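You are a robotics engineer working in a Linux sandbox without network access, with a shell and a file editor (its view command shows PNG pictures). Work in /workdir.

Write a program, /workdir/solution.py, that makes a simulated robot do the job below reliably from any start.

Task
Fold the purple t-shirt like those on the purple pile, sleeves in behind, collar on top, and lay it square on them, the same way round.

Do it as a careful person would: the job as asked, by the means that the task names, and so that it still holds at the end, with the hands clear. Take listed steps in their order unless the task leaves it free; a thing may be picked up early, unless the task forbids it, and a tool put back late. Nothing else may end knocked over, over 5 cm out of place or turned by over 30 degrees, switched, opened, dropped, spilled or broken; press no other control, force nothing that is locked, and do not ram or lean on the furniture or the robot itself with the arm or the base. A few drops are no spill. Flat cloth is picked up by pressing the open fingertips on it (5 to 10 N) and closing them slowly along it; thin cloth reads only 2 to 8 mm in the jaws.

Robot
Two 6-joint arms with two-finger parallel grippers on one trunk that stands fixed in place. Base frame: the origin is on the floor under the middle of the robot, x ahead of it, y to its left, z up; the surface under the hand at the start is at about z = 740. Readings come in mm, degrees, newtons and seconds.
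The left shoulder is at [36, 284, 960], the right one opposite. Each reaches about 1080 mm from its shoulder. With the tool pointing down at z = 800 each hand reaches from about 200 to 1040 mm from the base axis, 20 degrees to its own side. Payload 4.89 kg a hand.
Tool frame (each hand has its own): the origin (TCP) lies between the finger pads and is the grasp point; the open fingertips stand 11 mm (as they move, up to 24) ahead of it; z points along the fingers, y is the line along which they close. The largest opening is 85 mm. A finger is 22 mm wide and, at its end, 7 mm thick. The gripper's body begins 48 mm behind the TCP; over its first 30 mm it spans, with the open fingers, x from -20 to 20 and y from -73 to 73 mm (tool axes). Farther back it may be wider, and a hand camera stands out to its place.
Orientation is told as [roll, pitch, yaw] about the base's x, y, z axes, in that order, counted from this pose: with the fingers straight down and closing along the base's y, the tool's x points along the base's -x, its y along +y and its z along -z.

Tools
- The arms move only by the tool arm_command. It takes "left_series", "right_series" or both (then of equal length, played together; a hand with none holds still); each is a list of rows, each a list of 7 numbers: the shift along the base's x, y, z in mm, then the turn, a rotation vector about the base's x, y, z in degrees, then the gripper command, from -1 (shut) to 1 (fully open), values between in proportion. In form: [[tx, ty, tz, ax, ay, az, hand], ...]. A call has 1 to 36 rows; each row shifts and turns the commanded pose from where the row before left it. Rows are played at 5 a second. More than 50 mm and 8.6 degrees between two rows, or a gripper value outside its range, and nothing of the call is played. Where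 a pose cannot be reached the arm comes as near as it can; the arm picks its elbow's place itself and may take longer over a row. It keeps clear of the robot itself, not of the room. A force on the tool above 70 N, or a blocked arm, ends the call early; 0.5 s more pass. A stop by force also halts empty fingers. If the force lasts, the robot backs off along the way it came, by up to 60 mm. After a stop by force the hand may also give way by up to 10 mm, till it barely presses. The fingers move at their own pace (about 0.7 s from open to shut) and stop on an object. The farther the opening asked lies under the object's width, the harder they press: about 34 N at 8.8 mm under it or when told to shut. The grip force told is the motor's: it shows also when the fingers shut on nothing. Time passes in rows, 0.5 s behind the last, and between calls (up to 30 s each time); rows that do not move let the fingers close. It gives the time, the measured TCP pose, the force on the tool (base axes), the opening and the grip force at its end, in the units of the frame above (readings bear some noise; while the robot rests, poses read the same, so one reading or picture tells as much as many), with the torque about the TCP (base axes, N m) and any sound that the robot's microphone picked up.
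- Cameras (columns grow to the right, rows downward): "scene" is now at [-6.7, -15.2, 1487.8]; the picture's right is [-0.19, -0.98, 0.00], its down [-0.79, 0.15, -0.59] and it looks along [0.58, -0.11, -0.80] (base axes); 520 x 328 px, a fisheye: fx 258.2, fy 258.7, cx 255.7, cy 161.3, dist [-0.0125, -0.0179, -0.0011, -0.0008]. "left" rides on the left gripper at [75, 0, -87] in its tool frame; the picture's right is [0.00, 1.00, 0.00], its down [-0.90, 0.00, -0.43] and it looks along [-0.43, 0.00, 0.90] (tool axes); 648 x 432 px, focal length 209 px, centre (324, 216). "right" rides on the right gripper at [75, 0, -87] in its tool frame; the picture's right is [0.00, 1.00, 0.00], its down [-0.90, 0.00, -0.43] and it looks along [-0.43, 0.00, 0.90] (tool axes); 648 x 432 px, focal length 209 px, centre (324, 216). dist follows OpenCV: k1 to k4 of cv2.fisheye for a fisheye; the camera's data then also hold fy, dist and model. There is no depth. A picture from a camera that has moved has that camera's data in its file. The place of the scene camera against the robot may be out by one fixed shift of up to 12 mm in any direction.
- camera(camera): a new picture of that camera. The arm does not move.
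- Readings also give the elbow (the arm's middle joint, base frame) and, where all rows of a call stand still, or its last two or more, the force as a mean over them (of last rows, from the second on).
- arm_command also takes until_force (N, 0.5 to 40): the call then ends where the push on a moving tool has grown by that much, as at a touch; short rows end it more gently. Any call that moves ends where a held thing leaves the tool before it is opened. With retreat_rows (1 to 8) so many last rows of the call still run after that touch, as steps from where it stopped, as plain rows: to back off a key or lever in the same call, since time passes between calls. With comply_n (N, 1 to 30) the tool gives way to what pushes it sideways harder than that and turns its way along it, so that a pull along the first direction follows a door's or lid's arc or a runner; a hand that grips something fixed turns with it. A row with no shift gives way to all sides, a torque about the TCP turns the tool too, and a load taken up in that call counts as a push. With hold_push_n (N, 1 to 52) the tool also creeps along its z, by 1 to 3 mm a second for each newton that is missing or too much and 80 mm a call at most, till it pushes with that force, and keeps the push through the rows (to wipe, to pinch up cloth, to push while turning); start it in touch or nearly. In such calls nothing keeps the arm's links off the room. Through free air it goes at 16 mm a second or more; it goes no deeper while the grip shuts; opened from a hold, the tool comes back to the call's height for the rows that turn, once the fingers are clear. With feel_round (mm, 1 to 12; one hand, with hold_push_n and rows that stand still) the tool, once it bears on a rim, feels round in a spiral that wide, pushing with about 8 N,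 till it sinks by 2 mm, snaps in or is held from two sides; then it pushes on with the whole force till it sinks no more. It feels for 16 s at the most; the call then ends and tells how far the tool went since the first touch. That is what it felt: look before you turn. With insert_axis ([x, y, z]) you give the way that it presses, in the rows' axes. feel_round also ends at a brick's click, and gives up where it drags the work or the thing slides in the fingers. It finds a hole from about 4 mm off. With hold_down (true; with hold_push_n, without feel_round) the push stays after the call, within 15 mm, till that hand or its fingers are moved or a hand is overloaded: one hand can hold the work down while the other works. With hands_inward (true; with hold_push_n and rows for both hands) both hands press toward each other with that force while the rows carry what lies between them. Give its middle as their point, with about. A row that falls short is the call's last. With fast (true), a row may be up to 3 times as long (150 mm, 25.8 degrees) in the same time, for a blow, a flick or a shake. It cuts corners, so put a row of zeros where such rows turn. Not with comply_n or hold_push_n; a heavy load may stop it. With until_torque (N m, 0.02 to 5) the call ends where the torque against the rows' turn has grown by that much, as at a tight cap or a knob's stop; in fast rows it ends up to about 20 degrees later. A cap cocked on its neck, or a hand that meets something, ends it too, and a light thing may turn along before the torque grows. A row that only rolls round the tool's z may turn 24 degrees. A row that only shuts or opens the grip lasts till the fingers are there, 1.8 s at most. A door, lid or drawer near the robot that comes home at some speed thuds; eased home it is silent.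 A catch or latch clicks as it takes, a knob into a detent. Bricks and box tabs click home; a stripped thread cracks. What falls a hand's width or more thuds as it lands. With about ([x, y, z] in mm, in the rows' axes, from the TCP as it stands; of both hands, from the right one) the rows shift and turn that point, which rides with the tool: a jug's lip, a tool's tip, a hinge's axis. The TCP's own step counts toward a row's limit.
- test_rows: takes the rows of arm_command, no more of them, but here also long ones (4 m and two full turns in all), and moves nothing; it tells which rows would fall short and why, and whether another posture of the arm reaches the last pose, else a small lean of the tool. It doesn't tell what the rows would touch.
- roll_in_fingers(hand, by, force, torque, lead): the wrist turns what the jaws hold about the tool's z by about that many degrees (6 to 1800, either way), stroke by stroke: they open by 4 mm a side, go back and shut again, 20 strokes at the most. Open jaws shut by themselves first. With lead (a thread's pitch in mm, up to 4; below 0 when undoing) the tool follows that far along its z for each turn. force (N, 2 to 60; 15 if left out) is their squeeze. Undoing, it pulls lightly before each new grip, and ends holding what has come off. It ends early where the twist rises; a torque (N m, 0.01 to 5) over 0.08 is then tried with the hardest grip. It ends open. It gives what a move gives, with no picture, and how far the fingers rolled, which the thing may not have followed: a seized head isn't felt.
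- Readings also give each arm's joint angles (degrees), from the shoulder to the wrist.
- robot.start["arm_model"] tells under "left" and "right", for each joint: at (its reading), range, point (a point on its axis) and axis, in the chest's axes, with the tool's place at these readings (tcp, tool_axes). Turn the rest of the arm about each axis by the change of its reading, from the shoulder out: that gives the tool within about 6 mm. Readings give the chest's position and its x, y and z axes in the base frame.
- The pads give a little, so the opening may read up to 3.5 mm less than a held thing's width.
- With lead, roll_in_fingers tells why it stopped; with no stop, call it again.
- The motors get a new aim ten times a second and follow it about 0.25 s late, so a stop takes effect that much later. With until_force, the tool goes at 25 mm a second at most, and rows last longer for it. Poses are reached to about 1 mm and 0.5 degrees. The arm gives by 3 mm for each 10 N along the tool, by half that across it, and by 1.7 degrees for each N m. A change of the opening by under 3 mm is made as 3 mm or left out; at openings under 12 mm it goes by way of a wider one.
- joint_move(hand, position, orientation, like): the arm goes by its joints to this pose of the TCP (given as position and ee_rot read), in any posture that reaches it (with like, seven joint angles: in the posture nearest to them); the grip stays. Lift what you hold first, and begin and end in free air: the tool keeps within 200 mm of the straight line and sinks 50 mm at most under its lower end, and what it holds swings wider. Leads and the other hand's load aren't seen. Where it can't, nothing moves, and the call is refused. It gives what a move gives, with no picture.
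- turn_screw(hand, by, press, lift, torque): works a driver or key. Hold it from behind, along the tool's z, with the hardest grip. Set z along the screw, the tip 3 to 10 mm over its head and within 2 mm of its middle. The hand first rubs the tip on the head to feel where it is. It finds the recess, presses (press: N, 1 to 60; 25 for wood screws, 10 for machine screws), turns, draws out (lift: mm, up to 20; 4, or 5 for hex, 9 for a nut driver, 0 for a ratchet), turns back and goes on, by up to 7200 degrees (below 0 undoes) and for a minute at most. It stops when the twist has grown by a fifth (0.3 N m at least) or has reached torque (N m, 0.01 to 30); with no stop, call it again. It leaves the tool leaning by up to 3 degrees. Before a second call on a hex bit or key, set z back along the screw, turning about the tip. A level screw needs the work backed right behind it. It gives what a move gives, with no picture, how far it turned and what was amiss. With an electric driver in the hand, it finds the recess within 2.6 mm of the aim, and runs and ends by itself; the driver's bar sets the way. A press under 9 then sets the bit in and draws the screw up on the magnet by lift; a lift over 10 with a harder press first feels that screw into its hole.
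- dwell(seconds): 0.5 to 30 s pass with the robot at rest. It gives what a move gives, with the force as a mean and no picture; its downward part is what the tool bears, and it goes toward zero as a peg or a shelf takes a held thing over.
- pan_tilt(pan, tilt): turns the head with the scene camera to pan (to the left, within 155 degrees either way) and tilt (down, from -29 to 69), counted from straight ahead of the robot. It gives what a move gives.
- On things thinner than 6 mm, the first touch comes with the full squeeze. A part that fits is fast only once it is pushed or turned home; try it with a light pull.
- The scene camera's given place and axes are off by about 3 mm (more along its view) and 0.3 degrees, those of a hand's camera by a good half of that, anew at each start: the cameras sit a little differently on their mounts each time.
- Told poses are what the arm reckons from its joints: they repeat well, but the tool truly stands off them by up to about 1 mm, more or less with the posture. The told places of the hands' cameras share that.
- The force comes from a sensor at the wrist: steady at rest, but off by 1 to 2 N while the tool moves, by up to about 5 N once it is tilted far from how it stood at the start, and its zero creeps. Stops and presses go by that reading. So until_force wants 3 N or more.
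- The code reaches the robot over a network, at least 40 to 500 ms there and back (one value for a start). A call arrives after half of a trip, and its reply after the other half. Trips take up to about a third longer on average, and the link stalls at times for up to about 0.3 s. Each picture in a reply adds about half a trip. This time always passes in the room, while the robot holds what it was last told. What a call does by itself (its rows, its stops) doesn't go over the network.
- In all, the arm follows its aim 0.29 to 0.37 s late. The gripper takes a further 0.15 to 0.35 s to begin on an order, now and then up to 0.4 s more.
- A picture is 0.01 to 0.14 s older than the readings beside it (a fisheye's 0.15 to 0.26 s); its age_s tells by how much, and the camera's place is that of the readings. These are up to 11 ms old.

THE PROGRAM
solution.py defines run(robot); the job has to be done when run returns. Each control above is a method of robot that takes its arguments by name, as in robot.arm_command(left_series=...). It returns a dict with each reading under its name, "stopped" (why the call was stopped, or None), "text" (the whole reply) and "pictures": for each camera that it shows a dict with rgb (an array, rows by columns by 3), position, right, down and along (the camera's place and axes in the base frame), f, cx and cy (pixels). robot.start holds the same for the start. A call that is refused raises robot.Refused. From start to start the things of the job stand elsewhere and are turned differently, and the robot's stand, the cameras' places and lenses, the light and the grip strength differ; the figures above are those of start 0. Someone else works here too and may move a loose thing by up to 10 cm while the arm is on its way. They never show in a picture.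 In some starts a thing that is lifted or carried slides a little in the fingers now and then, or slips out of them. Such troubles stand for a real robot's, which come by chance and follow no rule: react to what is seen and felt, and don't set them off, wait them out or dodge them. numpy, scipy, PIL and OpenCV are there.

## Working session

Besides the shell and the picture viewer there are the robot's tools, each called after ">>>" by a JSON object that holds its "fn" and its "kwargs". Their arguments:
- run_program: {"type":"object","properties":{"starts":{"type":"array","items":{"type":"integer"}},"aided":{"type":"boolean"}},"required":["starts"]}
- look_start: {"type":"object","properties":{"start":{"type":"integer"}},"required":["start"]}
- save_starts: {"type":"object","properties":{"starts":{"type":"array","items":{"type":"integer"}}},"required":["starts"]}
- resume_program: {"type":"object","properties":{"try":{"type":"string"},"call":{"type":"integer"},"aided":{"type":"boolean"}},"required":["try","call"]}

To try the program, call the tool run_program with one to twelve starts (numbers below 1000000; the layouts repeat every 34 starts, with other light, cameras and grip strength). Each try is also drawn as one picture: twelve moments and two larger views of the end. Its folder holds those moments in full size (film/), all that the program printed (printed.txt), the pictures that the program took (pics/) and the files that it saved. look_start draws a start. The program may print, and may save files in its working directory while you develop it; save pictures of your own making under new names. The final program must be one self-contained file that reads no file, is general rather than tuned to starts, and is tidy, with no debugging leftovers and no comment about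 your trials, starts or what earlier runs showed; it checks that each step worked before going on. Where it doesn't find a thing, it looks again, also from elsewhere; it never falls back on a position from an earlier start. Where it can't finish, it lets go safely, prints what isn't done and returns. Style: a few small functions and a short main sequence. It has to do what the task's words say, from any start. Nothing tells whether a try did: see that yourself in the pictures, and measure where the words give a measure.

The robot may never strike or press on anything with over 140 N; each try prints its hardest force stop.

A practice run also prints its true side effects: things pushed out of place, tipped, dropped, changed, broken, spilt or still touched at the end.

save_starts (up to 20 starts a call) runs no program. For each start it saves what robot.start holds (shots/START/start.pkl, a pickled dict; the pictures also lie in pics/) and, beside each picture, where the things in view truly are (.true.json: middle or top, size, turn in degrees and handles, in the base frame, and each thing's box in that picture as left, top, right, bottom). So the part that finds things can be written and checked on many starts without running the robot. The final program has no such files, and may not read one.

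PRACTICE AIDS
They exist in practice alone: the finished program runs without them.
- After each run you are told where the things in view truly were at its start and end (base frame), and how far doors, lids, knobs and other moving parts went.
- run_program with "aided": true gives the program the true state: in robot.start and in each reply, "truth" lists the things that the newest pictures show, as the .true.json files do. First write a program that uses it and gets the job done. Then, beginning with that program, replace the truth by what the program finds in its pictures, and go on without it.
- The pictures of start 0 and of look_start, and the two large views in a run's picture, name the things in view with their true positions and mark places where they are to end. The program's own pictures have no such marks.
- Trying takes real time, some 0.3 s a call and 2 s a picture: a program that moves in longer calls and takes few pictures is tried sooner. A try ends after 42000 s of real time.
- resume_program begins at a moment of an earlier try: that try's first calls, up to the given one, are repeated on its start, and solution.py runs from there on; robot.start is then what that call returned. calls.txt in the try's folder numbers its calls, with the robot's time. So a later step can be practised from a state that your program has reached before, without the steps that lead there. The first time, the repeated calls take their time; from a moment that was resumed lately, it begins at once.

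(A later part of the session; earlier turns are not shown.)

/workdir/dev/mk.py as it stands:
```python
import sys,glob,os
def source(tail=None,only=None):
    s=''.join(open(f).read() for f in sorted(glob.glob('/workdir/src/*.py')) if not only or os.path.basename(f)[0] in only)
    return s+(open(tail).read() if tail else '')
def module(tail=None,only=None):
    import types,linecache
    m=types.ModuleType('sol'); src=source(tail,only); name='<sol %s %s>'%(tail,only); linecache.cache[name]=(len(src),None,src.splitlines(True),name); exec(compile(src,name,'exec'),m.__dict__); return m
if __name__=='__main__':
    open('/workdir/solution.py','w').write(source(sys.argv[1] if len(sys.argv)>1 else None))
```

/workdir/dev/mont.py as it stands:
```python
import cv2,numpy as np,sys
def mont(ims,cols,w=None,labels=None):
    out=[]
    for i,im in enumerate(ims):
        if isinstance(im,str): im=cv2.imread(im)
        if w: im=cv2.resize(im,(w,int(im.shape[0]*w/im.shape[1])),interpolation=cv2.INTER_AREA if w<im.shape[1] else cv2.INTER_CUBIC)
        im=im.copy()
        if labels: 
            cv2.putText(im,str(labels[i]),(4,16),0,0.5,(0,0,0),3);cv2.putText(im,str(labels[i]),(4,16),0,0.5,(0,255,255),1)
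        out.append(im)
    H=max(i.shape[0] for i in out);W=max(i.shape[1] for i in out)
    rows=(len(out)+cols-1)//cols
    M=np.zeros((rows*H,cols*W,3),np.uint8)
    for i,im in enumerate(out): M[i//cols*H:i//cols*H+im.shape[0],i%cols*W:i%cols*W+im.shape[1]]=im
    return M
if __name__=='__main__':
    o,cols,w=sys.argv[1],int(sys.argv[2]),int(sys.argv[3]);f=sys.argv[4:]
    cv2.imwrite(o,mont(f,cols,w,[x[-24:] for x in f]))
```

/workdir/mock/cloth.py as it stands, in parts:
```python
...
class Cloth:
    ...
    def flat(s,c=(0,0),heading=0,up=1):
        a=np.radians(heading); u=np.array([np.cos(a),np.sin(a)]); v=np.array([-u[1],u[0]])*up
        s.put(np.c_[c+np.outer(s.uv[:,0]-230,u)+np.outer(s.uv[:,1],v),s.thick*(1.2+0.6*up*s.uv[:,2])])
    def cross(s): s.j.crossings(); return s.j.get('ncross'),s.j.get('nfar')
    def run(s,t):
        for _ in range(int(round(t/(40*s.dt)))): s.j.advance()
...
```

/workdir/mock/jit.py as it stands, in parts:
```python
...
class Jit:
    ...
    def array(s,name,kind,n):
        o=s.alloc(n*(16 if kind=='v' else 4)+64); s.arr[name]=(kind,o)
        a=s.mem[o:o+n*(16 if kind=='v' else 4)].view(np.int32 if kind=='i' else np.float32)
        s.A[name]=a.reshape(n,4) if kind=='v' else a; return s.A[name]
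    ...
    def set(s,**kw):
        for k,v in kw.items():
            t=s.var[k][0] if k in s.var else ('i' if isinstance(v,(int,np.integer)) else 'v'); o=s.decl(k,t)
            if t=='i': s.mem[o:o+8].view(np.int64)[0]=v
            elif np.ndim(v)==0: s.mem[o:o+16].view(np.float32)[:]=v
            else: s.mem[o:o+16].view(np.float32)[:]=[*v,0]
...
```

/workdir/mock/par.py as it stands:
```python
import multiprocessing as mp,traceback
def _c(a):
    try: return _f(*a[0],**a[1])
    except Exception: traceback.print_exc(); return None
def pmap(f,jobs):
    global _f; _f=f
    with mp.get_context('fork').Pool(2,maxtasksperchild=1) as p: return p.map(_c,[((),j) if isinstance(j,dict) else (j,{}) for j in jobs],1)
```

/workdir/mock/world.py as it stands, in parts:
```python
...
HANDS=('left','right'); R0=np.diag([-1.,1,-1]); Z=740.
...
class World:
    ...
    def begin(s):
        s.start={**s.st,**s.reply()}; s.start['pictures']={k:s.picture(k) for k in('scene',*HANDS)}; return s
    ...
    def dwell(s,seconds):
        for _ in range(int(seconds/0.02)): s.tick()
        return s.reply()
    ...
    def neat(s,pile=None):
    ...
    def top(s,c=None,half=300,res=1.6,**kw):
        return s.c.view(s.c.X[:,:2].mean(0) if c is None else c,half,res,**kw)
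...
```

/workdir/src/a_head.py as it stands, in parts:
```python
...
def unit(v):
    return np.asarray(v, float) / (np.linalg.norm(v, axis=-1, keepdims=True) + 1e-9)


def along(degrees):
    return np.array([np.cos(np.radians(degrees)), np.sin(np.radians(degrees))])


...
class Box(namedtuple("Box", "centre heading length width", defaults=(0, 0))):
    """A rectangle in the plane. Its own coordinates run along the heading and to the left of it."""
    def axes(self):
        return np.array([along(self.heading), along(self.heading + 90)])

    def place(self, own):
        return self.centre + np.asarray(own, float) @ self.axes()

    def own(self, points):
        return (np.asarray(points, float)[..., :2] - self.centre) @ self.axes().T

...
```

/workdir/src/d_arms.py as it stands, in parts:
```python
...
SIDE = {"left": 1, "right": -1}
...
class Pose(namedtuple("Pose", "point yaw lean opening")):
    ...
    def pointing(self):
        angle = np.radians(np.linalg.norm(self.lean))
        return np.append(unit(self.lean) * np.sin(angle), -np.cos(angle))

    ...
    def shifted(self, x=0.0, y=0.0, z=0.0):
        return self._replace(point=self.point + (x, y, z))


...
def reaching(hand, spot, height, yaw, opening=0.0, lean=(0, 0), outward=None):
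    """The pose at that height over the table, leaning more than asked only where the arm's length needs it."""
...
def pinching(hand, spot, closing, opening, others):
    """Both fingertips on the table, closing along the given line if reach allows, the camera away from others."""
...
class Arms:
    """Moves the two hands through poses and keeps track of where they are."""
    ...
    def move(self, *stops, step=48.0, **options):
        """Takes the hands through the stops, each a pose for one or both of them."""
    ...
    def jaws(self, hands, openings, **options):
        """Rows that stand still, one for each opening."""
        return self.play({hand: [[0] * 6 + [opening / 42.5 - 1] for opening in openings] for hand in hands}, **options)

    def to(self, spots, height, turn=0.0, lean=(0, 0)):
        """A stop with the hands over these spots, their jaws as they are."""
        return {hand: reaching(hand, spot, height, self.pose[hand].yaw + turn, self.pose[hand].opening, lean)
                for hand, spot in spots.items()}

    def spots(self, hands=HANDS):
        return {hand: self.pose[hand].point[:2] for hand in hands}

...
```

```bash
cd /workdir; cat > mock/t3.py <<'E'
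from world import *
from par import pmap
import time
S=mk.module(only='abcd'); globals().update({k:v for k,v in vars(S).items() if k[0]!='_'})
def pinch(A,grasps,w=36):
    P={h:pinching(h,s,c,w,[grasps[o][0] for o in grasps if o!=h]) for h,(s,c) in grasps.items()}
    A.move({h:p.shifted(z=90) for h,p in P.items()},{h:p.shifted(z=7) for h,p in P.items()})
    A.jaws(P,[w,0],hold_push_n=7,insert_axis=[0,0,-1])
def lean(A,spots,z,v=(0,0),turn=0): return {h:A.pose[h]._replace(point=np.append(p,740+(z[h] if isinstance(z,dict) else z)),lean=np.array(v,float),yaw=A.pose[h].yaw+turn) for h,p in spots.items()}
def let(A,hands=HANDS,op=24):
    A.jaws(hands,[op]); b={h:A.pose[h].shifted(*-35*A.pose[h].pointing()) for h in hands}; A.move(b,{h:p.shifted(z=80)._replace(lean=np.zeros(2)) for h,p in b.items()})
def section(W,F,ax,vals,half=190,res=1.0):
    c=W.c; o=np.c_[F.own(c.X),c.X[:,2]]; im=np.full((int(110/res)*len(vals),int(2*half/res),3),255,np.uint8); mid=(o[:,1-ax].min()+o[:,1-ax].max())/2
    for n,v in enumerate(vals):
        d=o[c.tri,ax]-v
        for k in np.flatnonzero((d.min(1)<0)&(d.max(1)>0)):
            pts=[o[c.tri[k,i]]+(o[c.tri[k,j]]-o[c.tri[k,i]])*d[k,i]/(d[k,i]-d[k,j]) for i,j in((0,1),(1,2),(2,0)) if d[k,i]*d[k,j]<0]
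            cv2.line(im,*[(int((p[1-ax]-mid+half)/res*8),int(((n+1)*110-8-p[2]*1.2)/res*8)) for p in pts[:2]],(160,30,160) if c.side[k]>0 else (200,130,0),1,cv2.LINE_AA,3)
    return im
def bare(c,h,up=1,**kw):
    W=World(0,**kw); W.c.j.set(pilec=(9e3,0,0)); W.pile=Box(np.array([9e3,0]),0,1,1); W.c.flat(c,h,up); W.c.run(0.3); W.begin(); return W,Arms(W),Box(np.array(c)-230*along(h),h,0,0)
def at_uv(W,u,v): c=W.c; k=np.argmin(np.linalg.norm(c.uv[:,:2]-(u,v),axis=1)); return c.X[k,:2].copy()
def op1(W,A,F,tilt=40,line=104,w=28,end=12):
    pinch(A,{'left':(F.place((412,-line)),F.axes()[1]),'right':(F.place((14,-line)),F.axes()[1])},w)
    at=lambda y,z,t=0:lean(A,{'left':F.place((412,y)),'right':F.place((14,y))},z,-t*F.axes()[1])
    A.move(at(-line,150),at(-270,400),step=40); W.dwell(.5)
    A.move(at(-250,350),at(40,70,tilt*.6),at(104,end,tilt),step=35); let(A)
def op2(W,A,F,tilt=40,rise=0.75,over=0,line=104,end=10,sleeve=(360,256)):
    sg=np.sign(F.own(at_uv(W,0,-169))[1]-F.own(at_uv(W,0,169))[1])*-1
    hem,tip=F.own(at_uv(W,0,169)),F.own(at_uv(W,*sleeve)); fold=hem[1]+169-line
    g={'right':(hem+(12,12),unit((1,1))),'left':(tip+(-5,15),unit((-.3,1)))}
    pinch(A,{h:(F.place(p),d@F.axes()) for h,(p,d) in g.items()},36)
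    def at(a,t,o=0): return lean(A,{h:F.place((p[0],fold+(p[1]-fold)*np.cos(np.radians(a))+o)) for h,(p,d) in g.items()},{h:end+rise*(fold-p[1])*np.sin(np.radians(a)) for h,(p,d) in g.items()},-t*F.axes()[1])
    A.move(at(45,0),at(90,tilt*.3),at(135,tilt*.7,over),at(165,tilt,over),at(180,tilt),step=25); let(A)
def test(a={},b={},**kw):
    W,A,F=bare((600,100),90,**kw); op1(W,A,F,**a); ims=[section(W,F,0,(14,200,390),res=1.15),W.top(half=280,res=1.7)]
    op2(W,A,F,**b); ims+=[section(W,F,0,(14,200,390),res=1.15),W.top(half=280,res=1.7)]; print(a,b,kw,W.notes,W.c.cross()); return ims
if __name__=='__main__':
    t=time.time()
    R=pmap(test,[dict(),dict(a=dict(tilt=0),b=dict(tilt=0)),dict(b=dict(over=20,rise=1.0)),dict(b=dict(over=10),h=14,blen=11,fric=1.0)])
    cv2.imwrite('/tmp/m.png',mont(sum(R,[]),4)); print(time.time()-t)
E
cd mock; rm -f /tmp/m.png; python3 t3.py; sed -n 276,372p cloth.py | cut -c1-260
```

```text
{'tilt': 0} {'tilt': 0} {} [(6.9, 'out of reach right [ 839. -116. 1093.]')] (11, 1)
{} {} {} [(6.9, 'out of reach right [ 839. -116. 1093.]')] (15, 11)
{} {'over': 20, 'rise': 1.0} {} [(6.9, 'out of reach right [ 839. -116. 1093.]')] (60, 51)
def outline(front):
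    t=np.linspace(0,np.pi/2,6)[1:]
    neck=[(460-(48 if front else 18)*np.sin(a),50*np.cos(a)) for a in t]
    h=HALF+neck; return np.array(h+[(x,-y) for x,y in h[-2:0:-1]],float)
def mesh(h=21.0):
    def seg(a,b):
        a,b=np.array(a,float),np.array(b,float); n=max(1,round(np.linalg.norm(b-a)/h)); return [a+(b-a)*i/n for i in range(n+1)]
    pts=[];key={};tris=[];side=[];seam=set()
    def vid(p,s):
        k=(round(p[0],1),round(p[1],1))
        k=k+((0,) if k in seam else (s,))
        if k not in key: key[k]=len(pts); pts.append((p[0],p[1],k[2]))
        return key[k]
    for sg in (1,-1):
        for i in (1,2,4,5,6):
            for p in seg(HALF[i],HALF[i+1]): seam.add((round(p[0],1),round(sg*p[1],1)))
    for s in (1,-1):
        o=outline(s>0); b=np.array([p for a,c in zip(o,np.roll(o,-1,0)) for p in seg(a,c)[:-1]])
        ny=round(338/h); dy=338/ny; dx=275/round(275/h)
        g=np.array([(i*dx,j*dy-169) for i in range(1,40) for j in range(-10,ny+11)]); g+=np.random.RandomState(s+1).randn(*g.shape)*1.2
        oc=o.astype(np.float32); g=g[[cv2.pointPolygonTest(oc,tuple(map(float,p)),True)>0.55*h for p in g]]
        a=np.r_[b,g]
        for t in Delaunay(a).simplices:
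            q=a[t]; ar=(q[1,0]-q[0,0])*(q[2,1]-q[0,1])-(q[1,1]-q[0,1])*(q[2,0]-q[0,0])
            if cv2.pointPolygonTest(oc,tuple(map(float,q.mean(0))),True)<1 or abs(ar)<20: continue
            if ar*s<0: t=t[::-1]
            ids=[vid(a[i],s) for i in t]
            if all(pts[i][2]==0 for i in ids):
                m=vid(a[t].mean(0),s)
                for j in range(3): tris.append([ids[j],ids[(j+1)%3],m]); side.append(s)
            else: tris.append(ids); side.append(s)
    return np.array(pts),np.array(tris),np.array(side)
class Cloth:
    def __init__(s,h=18.0,blen=14.0,fric=0.3,seamk=0.15,**kw):
        s.uv,s.tri,s.side=mesh(h); j=s.j=Jit(); nv=len(s.uv); nt=len(s.tri)
        ed={}
        for k,t in enumerate(s.tri):
            for a in range(3): ed.setdefault(tuple(sorted((t[a],t[(a+1)%3]))),[]).append((k,t[a],t[(a+1)%3],t[(a+2)%3]))
        E=np.array(list(ed)); used=[set() for _ in range(nv)]; col=[]
        for a,b in E:
            c=0
            while c in used[a] or c in used[b]: c+=1
            used[a].add(c); used[b].add(c); col.append(c)
        E=E[np.argsort(col,kind='stable')]; s.edges=E
        H=[];HK=[]; U=s.uv[:,:2]; area=lambda t:abs(np.linalg.det(U[t[1:]]-U[t[0]]))/2; s.area=np.array([area(t) for t in s.tri]); av=s.area.sum()/nv
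        for e in map(tuple,E):
            v=ed[e]
            if len(v)!=2: continue
            H.append([v[0][1],v[0][2],v[0][3],v[1][3]])
            HK.append(min(np.sum((U[e[0]]-U[e[1]])**2)/(s.area[v[0][0]]+s.area[v[1][0]]),3)/av*(seamk if s.side[v[0][0]]!=s.side[v[1][0]] else 1))
        for n,k,c in [('X','v',nv),('P','v',nv),('V','v',nv),('FB','v',nv),('XB','v',nv),('XN','v',nv),('VN','v',nv),('U','v',nv),('T','i',nt*3),('E','i',len(E)*2),('L0','f',len(E)),('H','i',len(H)*4),('HK','f',len(H)),('HA','f',len(H)),('HR','f',len(H)),
            ('CI','i',120004),('CW','f',120004),('CN','v',30001),('CS','f',30001),('HEAD','i',16384),('NI','i',200000),('NX','i',200000),('LO','v',len(E)),('HI','v',len(E)),('MARK','i',len(E)),('VT','i',80000),('EE','i',120000),
            ('AI','i',3000),('AW','v',1000),('A0','v',1000),('A1','v',1000),('AF','v',1000),('RX','v',nt*3+300),('ZB','f',700000),('ID','i',700000),('UV','v',700000)]: j.array(n,k,c)
        A=s.A=j.A; A['T'][:]=s.tri.ravel(); A['E'][:]=E.ravel(); A['L0'][:]=np.linalg.norm(U[E[:,0]]-U[E[:,1]],axis=1); A['H'][:]=np.ravel(H); A['HK'][:]=HK; A['U'][:,:3]=s.uv
        s.X=A['X'][:,:3]; s.V=A['V'][:,:3]; kb=9810*blen**3; s.dt=kw.pop('dt',0.0005)
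        par=dict(nv=nv,nt=nt,ne=len(E),nh=len(H),kb=kb,kf=kb*fric,yieldang=0.15,thmax=1.8,smin=(h*h*.5)**2,air=0.0004,thick=2.0,margin=4.0,near=2.0,slack=0.25,icell=1/24,useee=1,maxc=30000,nc=0,nvt=0,nee=0,na=0,dt=s.dt,damp=1-1.0*s.dt,iters=1,soft=0.02,squash=
                 pileh=41.0,pilec=(9e3,0,0),pileu=(1,0,0),pilev=(0,1,0),pileb=(122-11,107.5-11,30),nsub=40,nmask=7,nbroad=0,rn=0,rw=0,rh=0,lead=0.0015,twin=900.0,frac=0.0,p=0.0,w0=0.0,w1=0.0,w2=0.0,w3=0.0)
        par.update(kw); j.set(**par); j.compile(SRC); s.thick=par['thick']
        f=lambda x,y:int(np.argmin(np.linalg.norm(U-(x,y),axis=1)))
        s.key=[f(0,169),f(0,-169),f(360,256),f(360,-256),f(442,0)]
    def put(s,X):
        s.X[:]=X; s.V[:]=0; s.A['XN'][:]=s.A['X']; s.A['XB'][:]=1e4; s.A['HR'][:]=0; s.A['HA'][:]=0
    def flat(s,c=(0,0),heading=0,up=1):
        a=np.radians(heading); u=np.array([np.cos(a),np.sin(a)]); v=np.array([-u[1],u[0]])*up
        s.put(np.c_[c+np.outer(s.uv[:,0]-230,u)+np.outer(s.uv[:,1],v),s.thick*(1.2+0.6*up*s.uv[:,2])])
    def cross(s): s.j.crossings(); return s.j.get('ncross'),s.j.get('nfar')
    def run(s,t):
        for _ in range(int(round(t/(40*s.dt)))): s.j.advance()
    def draw(s,px,w,h):
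        """px: (nv,3) pixel x, y, nearness (>0). returns triangle id image, barycentrics, nearness."""
        A=s.A; n=len(s.tri); A['RX'][:n*3,:3]=px[s.tri.ravel()]; A['ZB'][:w*h]=0; A['ID'][:w*h]=-1; s.j.set(rn=n,rw=w,rh=h); s.j.raster()
        return A['ID'][:w*h].reshape(h,w).copy(),A['UV'][:w*h,:3].reshape(h,w,3).copy(),A['ZB'][:w*h].reshape(h,w).copy()
    def paint(s,ids,bar,light=(0.3,0.35,0.88),debug=False):
        m=ids>=0; t=s.tri[ids[m]]; b=bar[m]; X=s.X; fn=np.cross(X[s.tri[:,1]]-X[s.tri[:,0]],X[s.tri[:,2]]-X[s.tri[:,0]]); fn/=np.linalg.norm(fn,axis=1)[:,None]+1e-6
        vn=np.zeros((2,len(X),3)); sd=(s.side>0)*1
        for k in range(3): np.add.at(vn,(sd,s.tri[:,k]),fn)
        n=(vn[sd[ids[m]][:,None],t]*b[...,None]).sum(1); n/=np.linalg.norm(n,axis=1)[:,None]+1e-6
        uv=(s.uv[t,:2]*b[...,None]).sum(1); front=s.side[ids[m]]>0
        col=np.tile(np.array([165.,110,205]),(len(uv),1))
        if debug:
            col[~front]=(120,130,205); col[(np.abs(uv[:,1])>150)&(uv[:,0]>250)]*=(1.3,1,.7); col[(np.abs(np.abs(uv[:,1])-107)<2)|(np.abs(uv[:,0]-230)<2)]*=.7; col[uv[:,0]<10]=(60,180,80); col[(np.hypot(uv[:,0]-460,uv[:,1]*.8)<58)&(uv[:,0]>np.where(front,400,43
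        d=uv-(286,10); moon=front&(((np.hypot(*d.T)<54)&(np.hypot(d[:,0],d[:,1]+24)>45))|(np.hypot(d[:,0]-6,d[:,1]+28)<10)|(np.hypot(d[:,0]+22,d[:,1]+52)<6))
        col[moon]=(245,240,225)
        return m,col*(0.45+0.55*np.abs(n@light))[:,None]
    def view(s,c,half=330,res=1.6,el=90,az=0,zc=0):
        a,e=np.radians(az),np.radians(el); f=np.array([np.cos(a)*np.cos(e),np.sin(a)*np.cos(e),-np.sin(e)]); r=np.array([np.sin(a),-np.cos(a),0]); d=np.cross(f,r)
        n=int(2*half/res); q=s.X-(*c,zc); ids,bar,z=s.draw(np.c_[q@r/res+n/2,q@d/res+n/2,3000-q@f],n,n)
        im=np.zeros((n,n,3))+(225,190,140); m,col=s.paint(ids,bar,debug=True); im[m]=col
        z=np.where(m,z,z[m].min()-3 if m.any() else 0); ao=np.clip((cv2.GaussianBlur(z,(0,0),2.0)-z)/5,0,0.6); im*=1-ao[...,None]
        return np.clip(im,0,255).astype(np.uint8)[...,::-1].copy()
if __name__=='__main__':
    import time,sys; sys.path.insert(0,'../dev'); from mont import mont
    ims=[]
    for bl in (10,14,18,24):
        c=Cloth(blen=bl); print(len(c.uv),len(c.tri)); c.flat(); t=time.time(); c.run(1); print('flat',time.time()-t,[c.j.get(k) for k in('nc','nvt','nee','nbroad')],np.abs(c.V).max(),c.X[:,2].max()); ims.append(c.view((0,0)))
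        X=c.X.copy(); c.put(np.c_[X[:,2]*1+X[:,0]*.2+10*np.sin(X[:,1]/50),X[:,1],X[:,0]+300]); t=time.time(); c.run(2); print('drop',time.time()-t,[c.j.get(k) for k in('nc','nvt','nee','nbroad')],np.abs(c.V).max(),c.X[:,2].max()); ims.append(c.view((0,0)))
    cv2.imwrite('/tmp/m.png',mont(ims,4))Traceback (most recent call last):
  File "/workdir/mock/par.py", line 3, in _c
    try: return _f(*a[0],**a[1])
                ~~^^^^^^^^^^^^^^
  File "/workdir/mock/t3.py", line 36, in test
    W,A,F=bare((600,100),90,**kw); op1(W,A,F,**a); ims=[section(W,F,0,(14,200,390),res=1.15),W.top(half=280,res=1.7)]
          ~~~~^^^^^^^^^^^^^^^^^^^
TypeError: bare() got multiple values for argument 'h'
Traceback (most recent call last):
  File "/workdir/mock/t3.py", line 41, in <module>
    cv2.imwrite('/tmp/m.png',mont(sum(R,[]),4)); print(time.time()-t)
                                  ~~~^^^^^^
TypeError: can only concatenate list (not "NoneType") to list
```

View /tmp/m.png

```text
The path /tmp/m.png does not exist. Please provide a valid path.
```

```bash
cd /workdir/mock; sed -i 's/^def bare(c,h,up=1,\*\*kw):/def bare(c,hd,up=1,**kw):/; s/W.c.flat(c,h,up); W.c.run(0.3); W.begin(); return W,Arms(W),Box(np.array(c)-230\*along(h),h,0,0)/W.c.flat(c,hd,up); W.c.run(0.3); W.begin(); return W,Arms(W),Box(np.array(c)-230*along(hd),hd,0,0)/' t3.py; rm -f /tmp/m.png; python3 t3.py
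```

```text
{'tilt': 0} {'tilt': 0} {} [(6.9, 'out of reach right [ 839. -116. 1093.]')] (11, 1)
{} {} {} [(6.9, 'out of reach right [ 839. -116. 1093.]')] (15, 11)
{} {'over': 20, 'rise': 1.0} {} [(6.9, 'out of reach right [ 839. -116. 1093.]')] (60, 51)
{} {'over': 10} {'h': 14, 'blen': 11, 'fric': 1.0} [(6.9, 'out of reach right [ 839. -116. 1093.]')] (22, 15)
44.194957971572876
```

View /tmp/m.png

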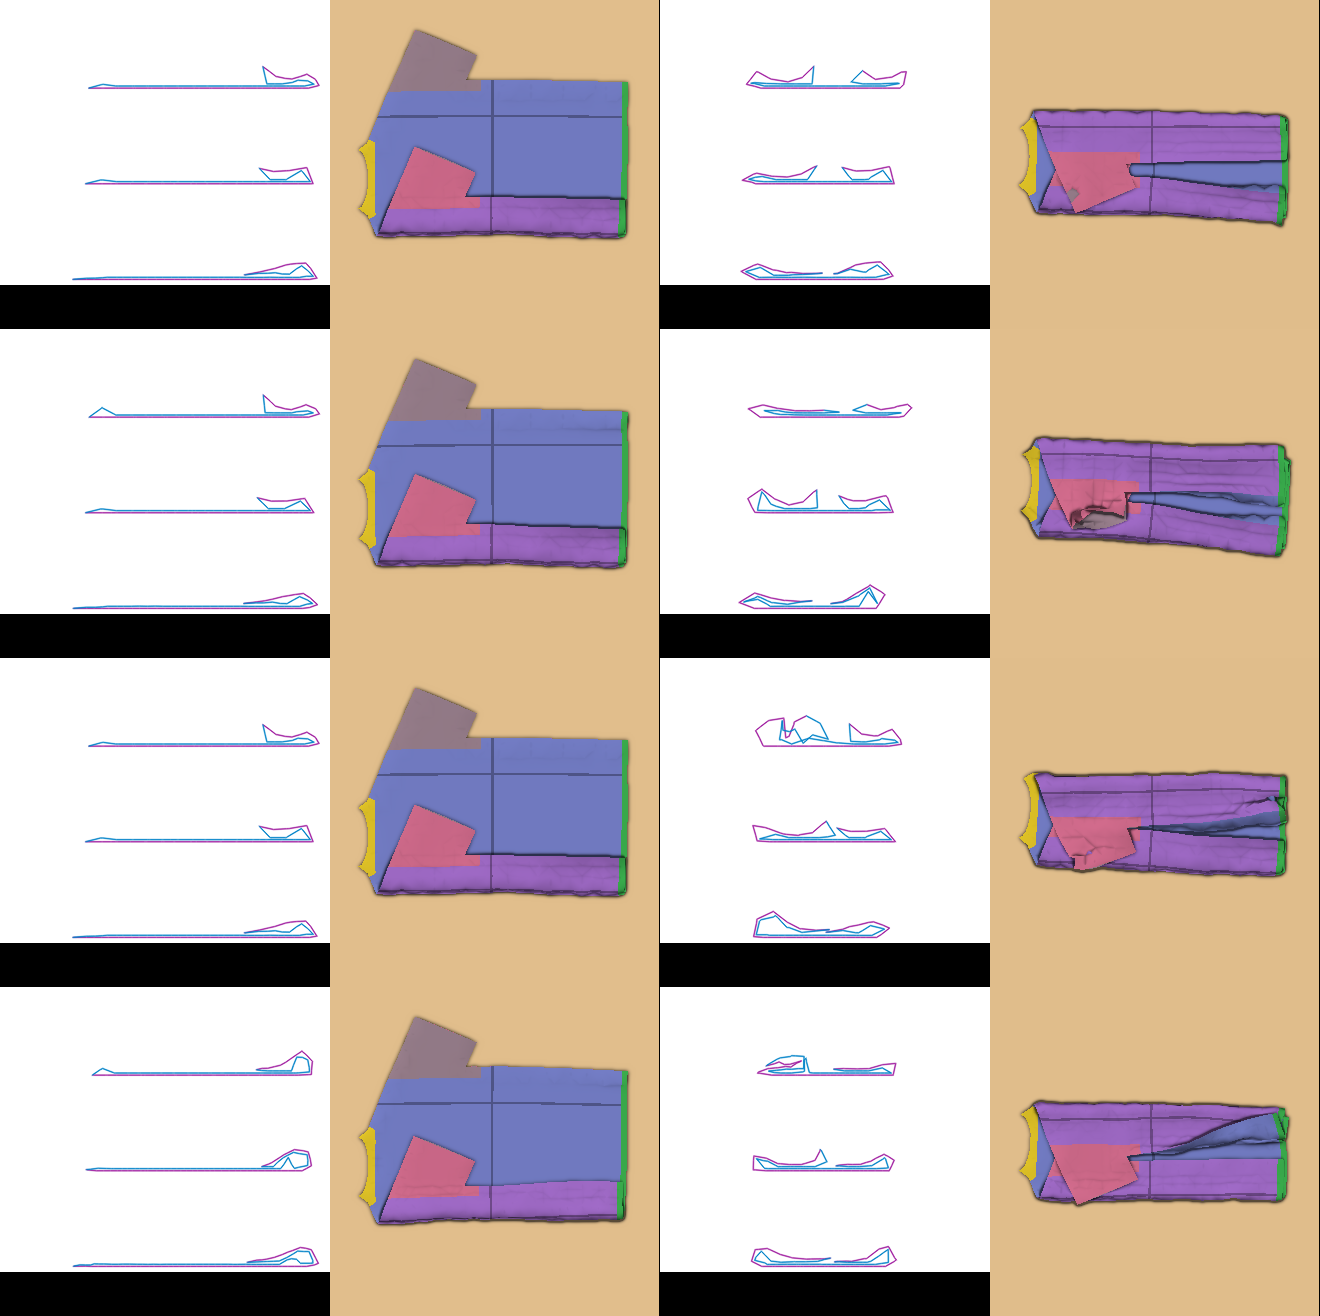

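```bash
cd /workdir/mock; cat > t4.py <<'E'
from t3 import *
def strip(**kw):
    W,A,F=bare((600,100),90,**kw); op1(W,A,F,line=108); op2(W,A,F,line=122,tilt=30)
    o=F.own(W.c.X); o[:,1]-=(np.percentile(o[:,1],1)+np.percentile(o[:,1],99))/2; o[:,0]-=np.percentile(o[:,0],1)
    P=W.piles[0]=Box(np.array([560,-260.]),0,244,215); W.pile=P; W.c.j.set(pilec=(*P.centre,0),pileu=(1,0,0),pilev=(0,1,0))
    F=Box(np.array([800,60.]),180,0,0); W.c.X[:,:2]=F.place(o); W.c.A['XN'][:]=W.c.A['X']
    A.move({h:reaching(h,np.array([450,60+100.*SIDE[h]]),200,0,36) for h in HANDS}); return W,A,F,P
def op3(W,A,F,y=80,tilt=30,land=25,rise=0.8,end=16,w=40,inset=14):
    o=F.own(W.c.X); g={h:np.array([o[np.abs(o[:,1]+y*SIDE[h])<10,0].max()-inset,-y*SIDE[h]]) for h in HANDS}
    pinch(A,{h:(F.place(p),F.axes()[0]) for h,p in g.items()},w); L=np.mean([p[0] for p in g.values()]); r=(L-land)/2
    def at(a,t): return lean(A,{h:F.place((land+r+r*np.cos(np.radians(a)),p[1])) for h,p in g.items()},end+rise*r*np.sin(np.radians(a)),t*F.axes()[0])
    A.move(at(40,0),at(70,0),at(110,tilt*.3),at(150,tilt*.7),at(180,tilt),step=30); let(A)
def op4(W,A,F,P,y=80,tilt=0,w=46,inset=16,end=14,land=95):
    o=F.own(W.c.X); g={h:np.array([o[np.abs(o[:,1]+y*SIDE[h])<10,0].min()+inset,-y*SIDE[h]]) for h in HANDS}
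    pinch(A,{h:(F.place(p),F.axes()[0]) for h,p in g.items()},w)
    A.move(A.to({h:F.place(p+(120,0)) for h,p in g.items()},200),A.to({h:F.place(p+(180,0)) for h,p in g.items()},290),step=30)
    at=lambda a,z,t=0:lean(A,{h:P.place((a,y*SIDE[h])) for h in HANDS},41+z,-t*P.axes()[0])
    A.move(at(-115,250),step=35); W.dwell(.5); im=W.top(el=0,az=0,zc=200,half=200,res=1.2)
    A.move(at(-108,200),at(-55,175),at(30,105,tilt/2),at(75,50,tilt),at(land,end,tilt),step=25); let(A); W.dwell(.5); return im
def test(a={},b={},**kw):
    W,A,F,P=strip(**kw); ims=[W.top(half=280,res=1.7)]; op3(W,A,F,**a); ims+=[section(W,F,1,(80,0,-80),res=1.15),W.top(half=200,res=1.2)]
    ims+=[op4(W,A,F,P,**b),section(W,P,1,(80,0,-80),res=1.15),W.top(P.centre,200,1.2)]; print(a,b,kw,W.notes,W.c.cross(),W.neat()); return ims
if __name__=='__main__':
    t=time.time()
    R=pmap(test,[dict(),dict(a=dict(tilt=0,land=35),b=dict(tilt=30)),dict(a=dict(tilt=-20,land=35),b=dict(tilt=-20)),dict(a=dict(land=35),h=14,blen=11,fric=1.0)])
    cv2.imwrite('/tmp/m.png',mont(sum(R,[]),6)); print(time.time()-t)
E
rm -f /tmp/m.png; python3 t4.py
```

```text
{'tilt': 0, 'land': 35} {'tilt': 30} {} [(6.9, 'out of reach right [ 839. -116. 1093.]'), (50.8, 'out of reach left [ 617. -180.  852.]')] (105, 47) {'L': 234, 'W': 264, 'edge': 34, 'out': 20, 'fill': 82, 'zmax': 44, 'zsd': 14, 'neckx': 115, 'necky': 7, 'chest': 86}
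{} {} {} [(6.9, 'out of reach right [ 839. -116. 1093.]'), (36.2, 'out of reach right [761. -20. 796.]')] (541, 339) {'L': 230, 'W': 242, 'edge': 40, 'out': 22, 'fill': 77, 'zmax': 54, 'zsd': 12, 'neckx': 101, 'necky': 16, 'chest': 89}
{'tilt': -20, 'land': 35} {'tilt': -20} {} [(6.9, 'out of reach right [ 839. -116. 1093.]')] (322, 168) {'L': 230, 'W': 230, 'edge': 40, 'out': 22, 'fill': 80, 'zmax': 62, 'zsd': 11, 'neckx': 111, 'necky': 32, 'chest': 92}
{'land': 35} {} {'h': 14, 'blen': 11, 'fric': 1.0} [(6.9, 'out of reach right [ 839. -116. 1093.]'), (36.0, 'out of reach right [752. -20. 795.]')] (1439, 393) {'L': 200, 'W': 208, 'edge': 70, 'out': 20, 'fill': 84, 'zmax': 48, 'zsd': 10, 'neckx': 106, 'necky': 53, 'chest': 90}
133.8877809047699
```

View /tmp/m.png

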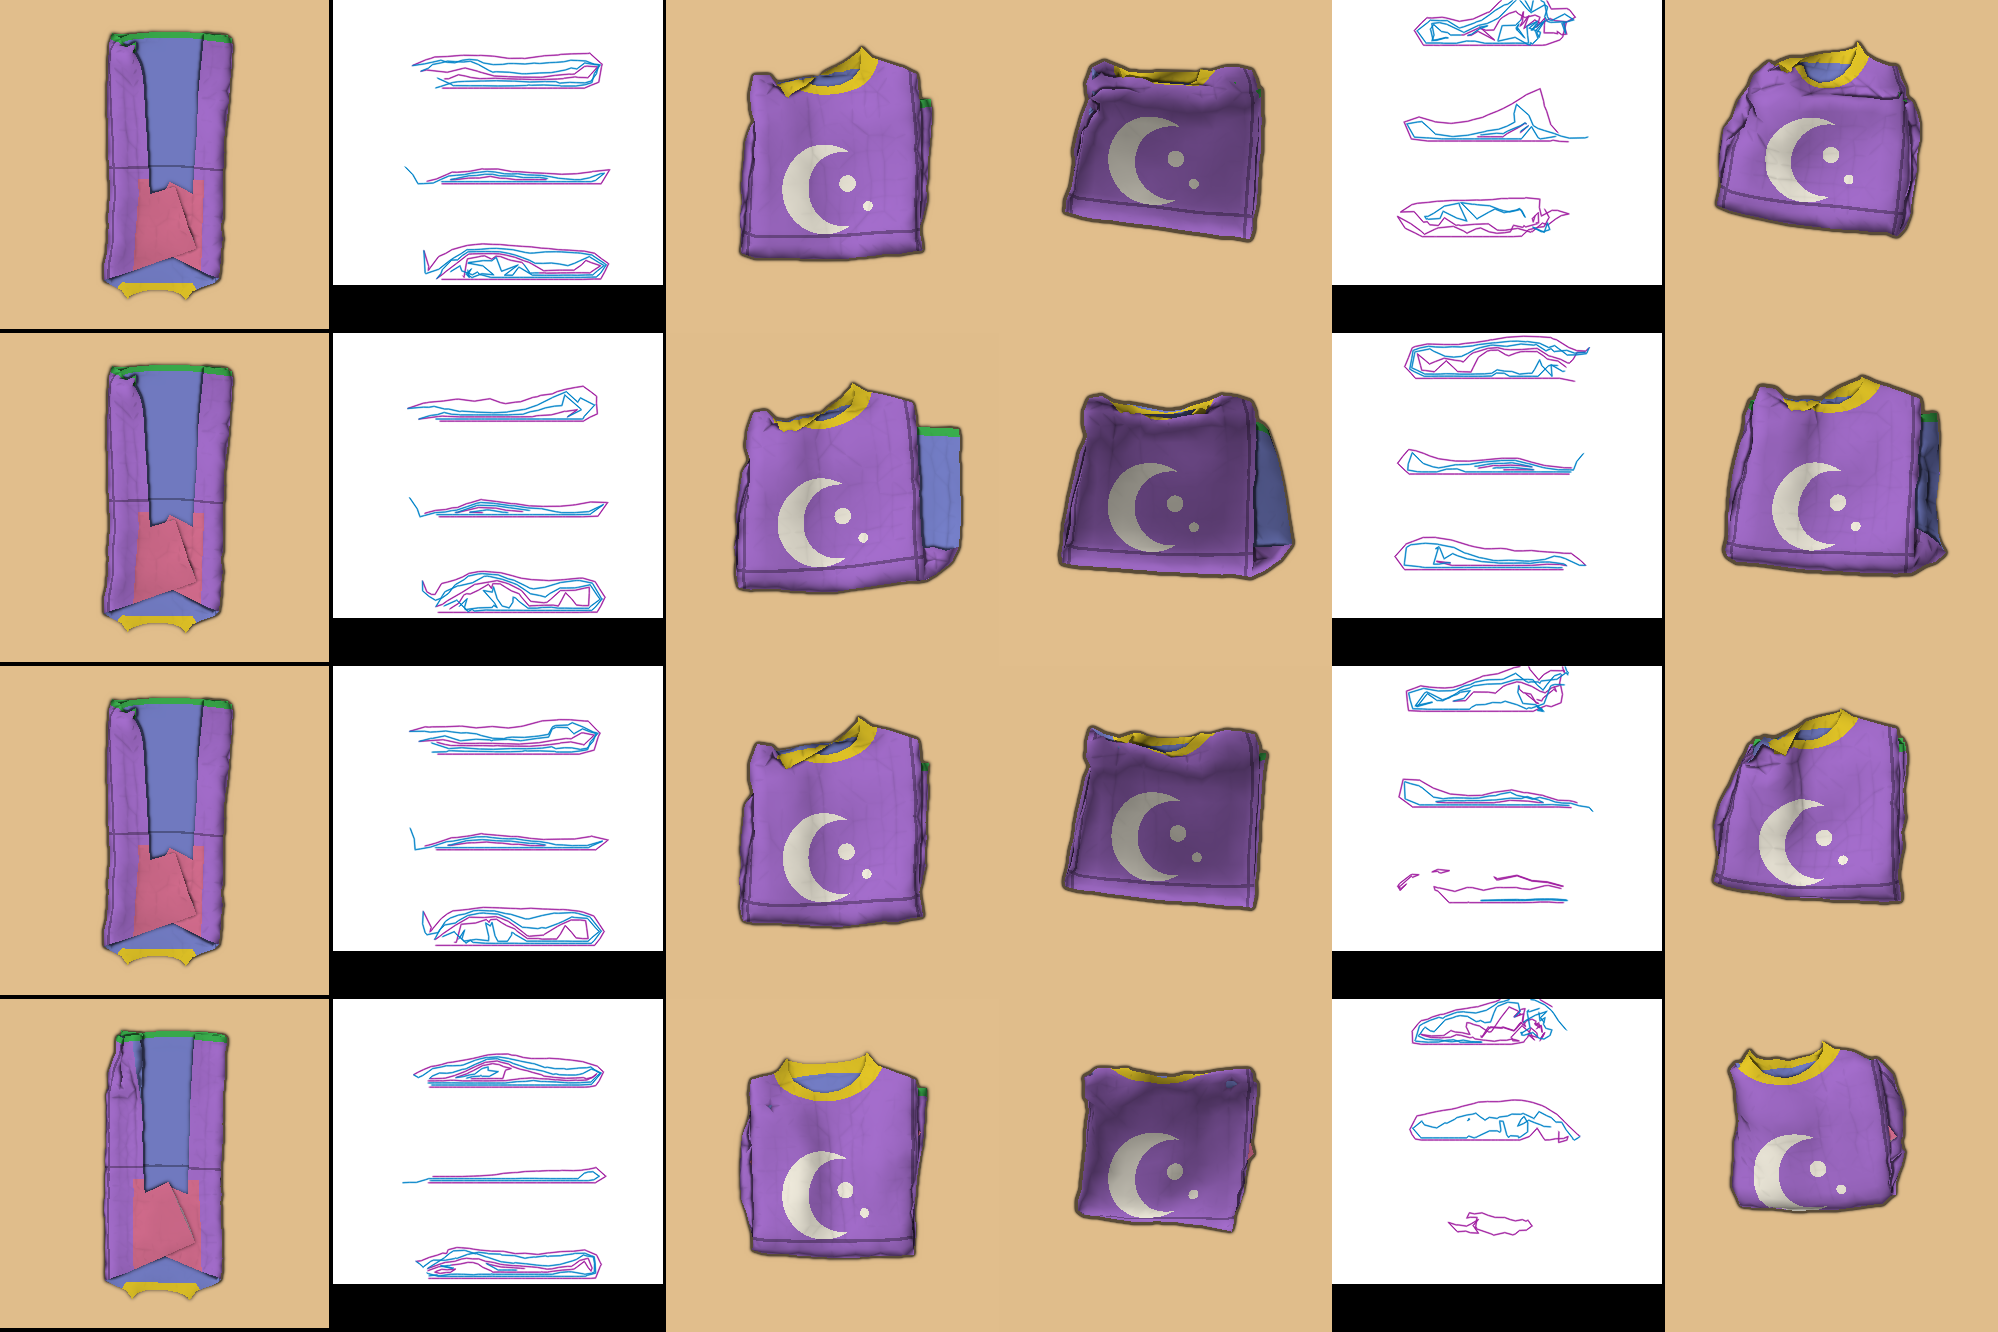

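```bash
cd /workdir; cp solution.py dev/sol_008.py; sed -n 1,22p runs/008_start8/calls.txt | cut -c1-150; cat > solution.py <<'E'
import time,os
def run(robot):
    print('began',time.strftime('%H:%M:%S'),os.getcwd(),robot.start.get('clock'),list(robot.start['pictures']))
E
```

```text
1 1.1 s pan_tilt
2 1.3 s camera
3 1.9 s camera
4 5.3 s arm_command
5 5.4 s camera
6 5.8 s camera
7 6.0 s camera
8 10.5 s arm_command
9 13.7 s arm_command
10 16.9 s arm_command
11 19.4 s arm_command
12 23.9 s arm_command
13 26.3 s arm_command
14 27.7 s arm_command
15 30.8 s arm_command
16 31.0 s camera
17 31.4 s camera
18 31.6 s camera
19 36.9 s arm_command
20 40.3 s arm_command
21 43.9 s arm_command
22 47.4 s arm_command
```

>>> {"fn": "resume_program", "kwargs": {"try": "008_start8", "call": 9, "aided": true}}

```text
start 8: the program ran to its end; ended at 14 s after 0 calls; force stops 0; side effects: moon tee is still touched; picture: runs/009_start8/film.png
truly, at the start (base frame, mm): purple t-shirt middle [492.0, 39.0, 766.0], its own corners (two of the hem, then the upper outer ends) [[402.0, 85.0, 742.0], [522.0, -30.0, 742.0], [540.0, -9.0, 756.0], [468.0, 114.0, 741.0]], the middle of its top edge [600.0, -23.0, 748.0], 20% lying open; folded purple t-shirt middle [490.0, -215.0, 771.0], turned -81.0 degrees; folded purple t-shirt middle [501.0, -203.0, 750.0], turned -83.0 degrees
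truly, at the end (base frame, mm): purple t-shirt middle [489.0, 46.0, 759.0], its own corners (two of the hem, then the upper outer ends) [[401.0, 85.0, 742.0], [534.0, -41.0, 741.0], [541.0, -3.0, 753.0], [464.0, 122.0, 741.0]], the middle of its top edge [600.0, -18.0, 747.0], 20% lying open; folded purple t-shirt middle [501.0, -203.0, 750.0], turned -83.0 degrees; folded purple t-shirt middle [490.0, -215.0, 771.0], turned -81.0 degrees
began 20:25:45 /workdir/runs/009_start8 13.7 []
```

>>> {"fn": "resume_program", "kwargs": {"try": "008_start2", "call": 9, "aided": true}}

```text
start 2: the program ran to its end; ended at 17 s after 0 calls; force stops 0; side effects: moon tee is still touched; picture: runs/010_start2/film.png
truly, at the start (base frame, mm): purple t-shirt middle [455.0, 121.0, 766.0], its own corners (two of the hem, then the upper outer ends) [[360.0, 154.0, 742.0], [494.0, 56.0, 742.0], [509.0, 80.0, 756.0], [421.0, 192.0, 741.0]], the middle of its top edge [571.0, 74.0, 748.0], 20% lying open; folded purple t-shirt middle [473.0, -192.0, 771.0], turned -86.0 degrees; folded purple t-shirt middle [484.0, -185.0, 750.0], turned -88.0 degrees
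truly, at the end (base frame, mm): purple t-shirt middle [455.0, 124.0, 762.0], its own corners (two of the hem, then the upper outer ends) [[355.0, 153.0, 742.0], [492.0, 58.0, 742.0], [524.0, 81.0, 760.0], [410.0, 194.0, 741.0]], the middle of its top edge [577.0, 87.0, 754.0], 20% lying open; folded purple t-shirt middle [484.0, -185.0, 750.0], turned -88.0 degrees; folded purple t-shirt middle [473.0, -192.0, 771.0], turned -86.0 degrees
began 20:32:30 /workdir/runs/010_start2 16.6 []
```

>>> {"fn": "resume_program", "kwargs": {"try": "008_start11", "call": 9, "aided": true}}

```text
start 11: the program ran to its end; ended at 18 s after 0 calls; force stops 0; side effects: moon tee is still touched; picture: runs/011_start11/film.png
truly, at the start (base frame, mm): purple t-shirt middle [553.0, 52.0, 766.0], its own corners (two of the hem, then the upper outer ends) [[459.0, 88.0, 742.0], [590.0, -14.0, 742.0], [606.0, 9.0, 756.0], [521.0, 124.0, 741.0]], the middle of its top edge [667.0, 2.0, 748.0], 20% lying open; folded purple t-shirt middle [498.0, -263.0, 771.0], turned -79.0 degrees; folded purple t-shirt middle [509.0, -250.0, 750.0], turned -82.0 degrees
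truly, at the end (base frame, mm): purple t-shirt middle [553.0, 54.0, 762.0], its own corners (two of the hem, then the upper outer ends) [[453.0, 86.0, 742.0], [588.0, -12.0, 742.0], [620.0, 9.0, 760.0], [511.0, 126.0, 741.0]], the middle of its top edge [675.0, 14.0, 752.0], 20% lying open; folded purple t-shirt middle [509.0, -250.0, 750.0], turned -82.0 degrees; folded purple t-shirt middle [498.0, -263.0, 771.0], turned -79.0 degrees
began 20:40:54 /workdir/runs/011_start11 18.0 []
```

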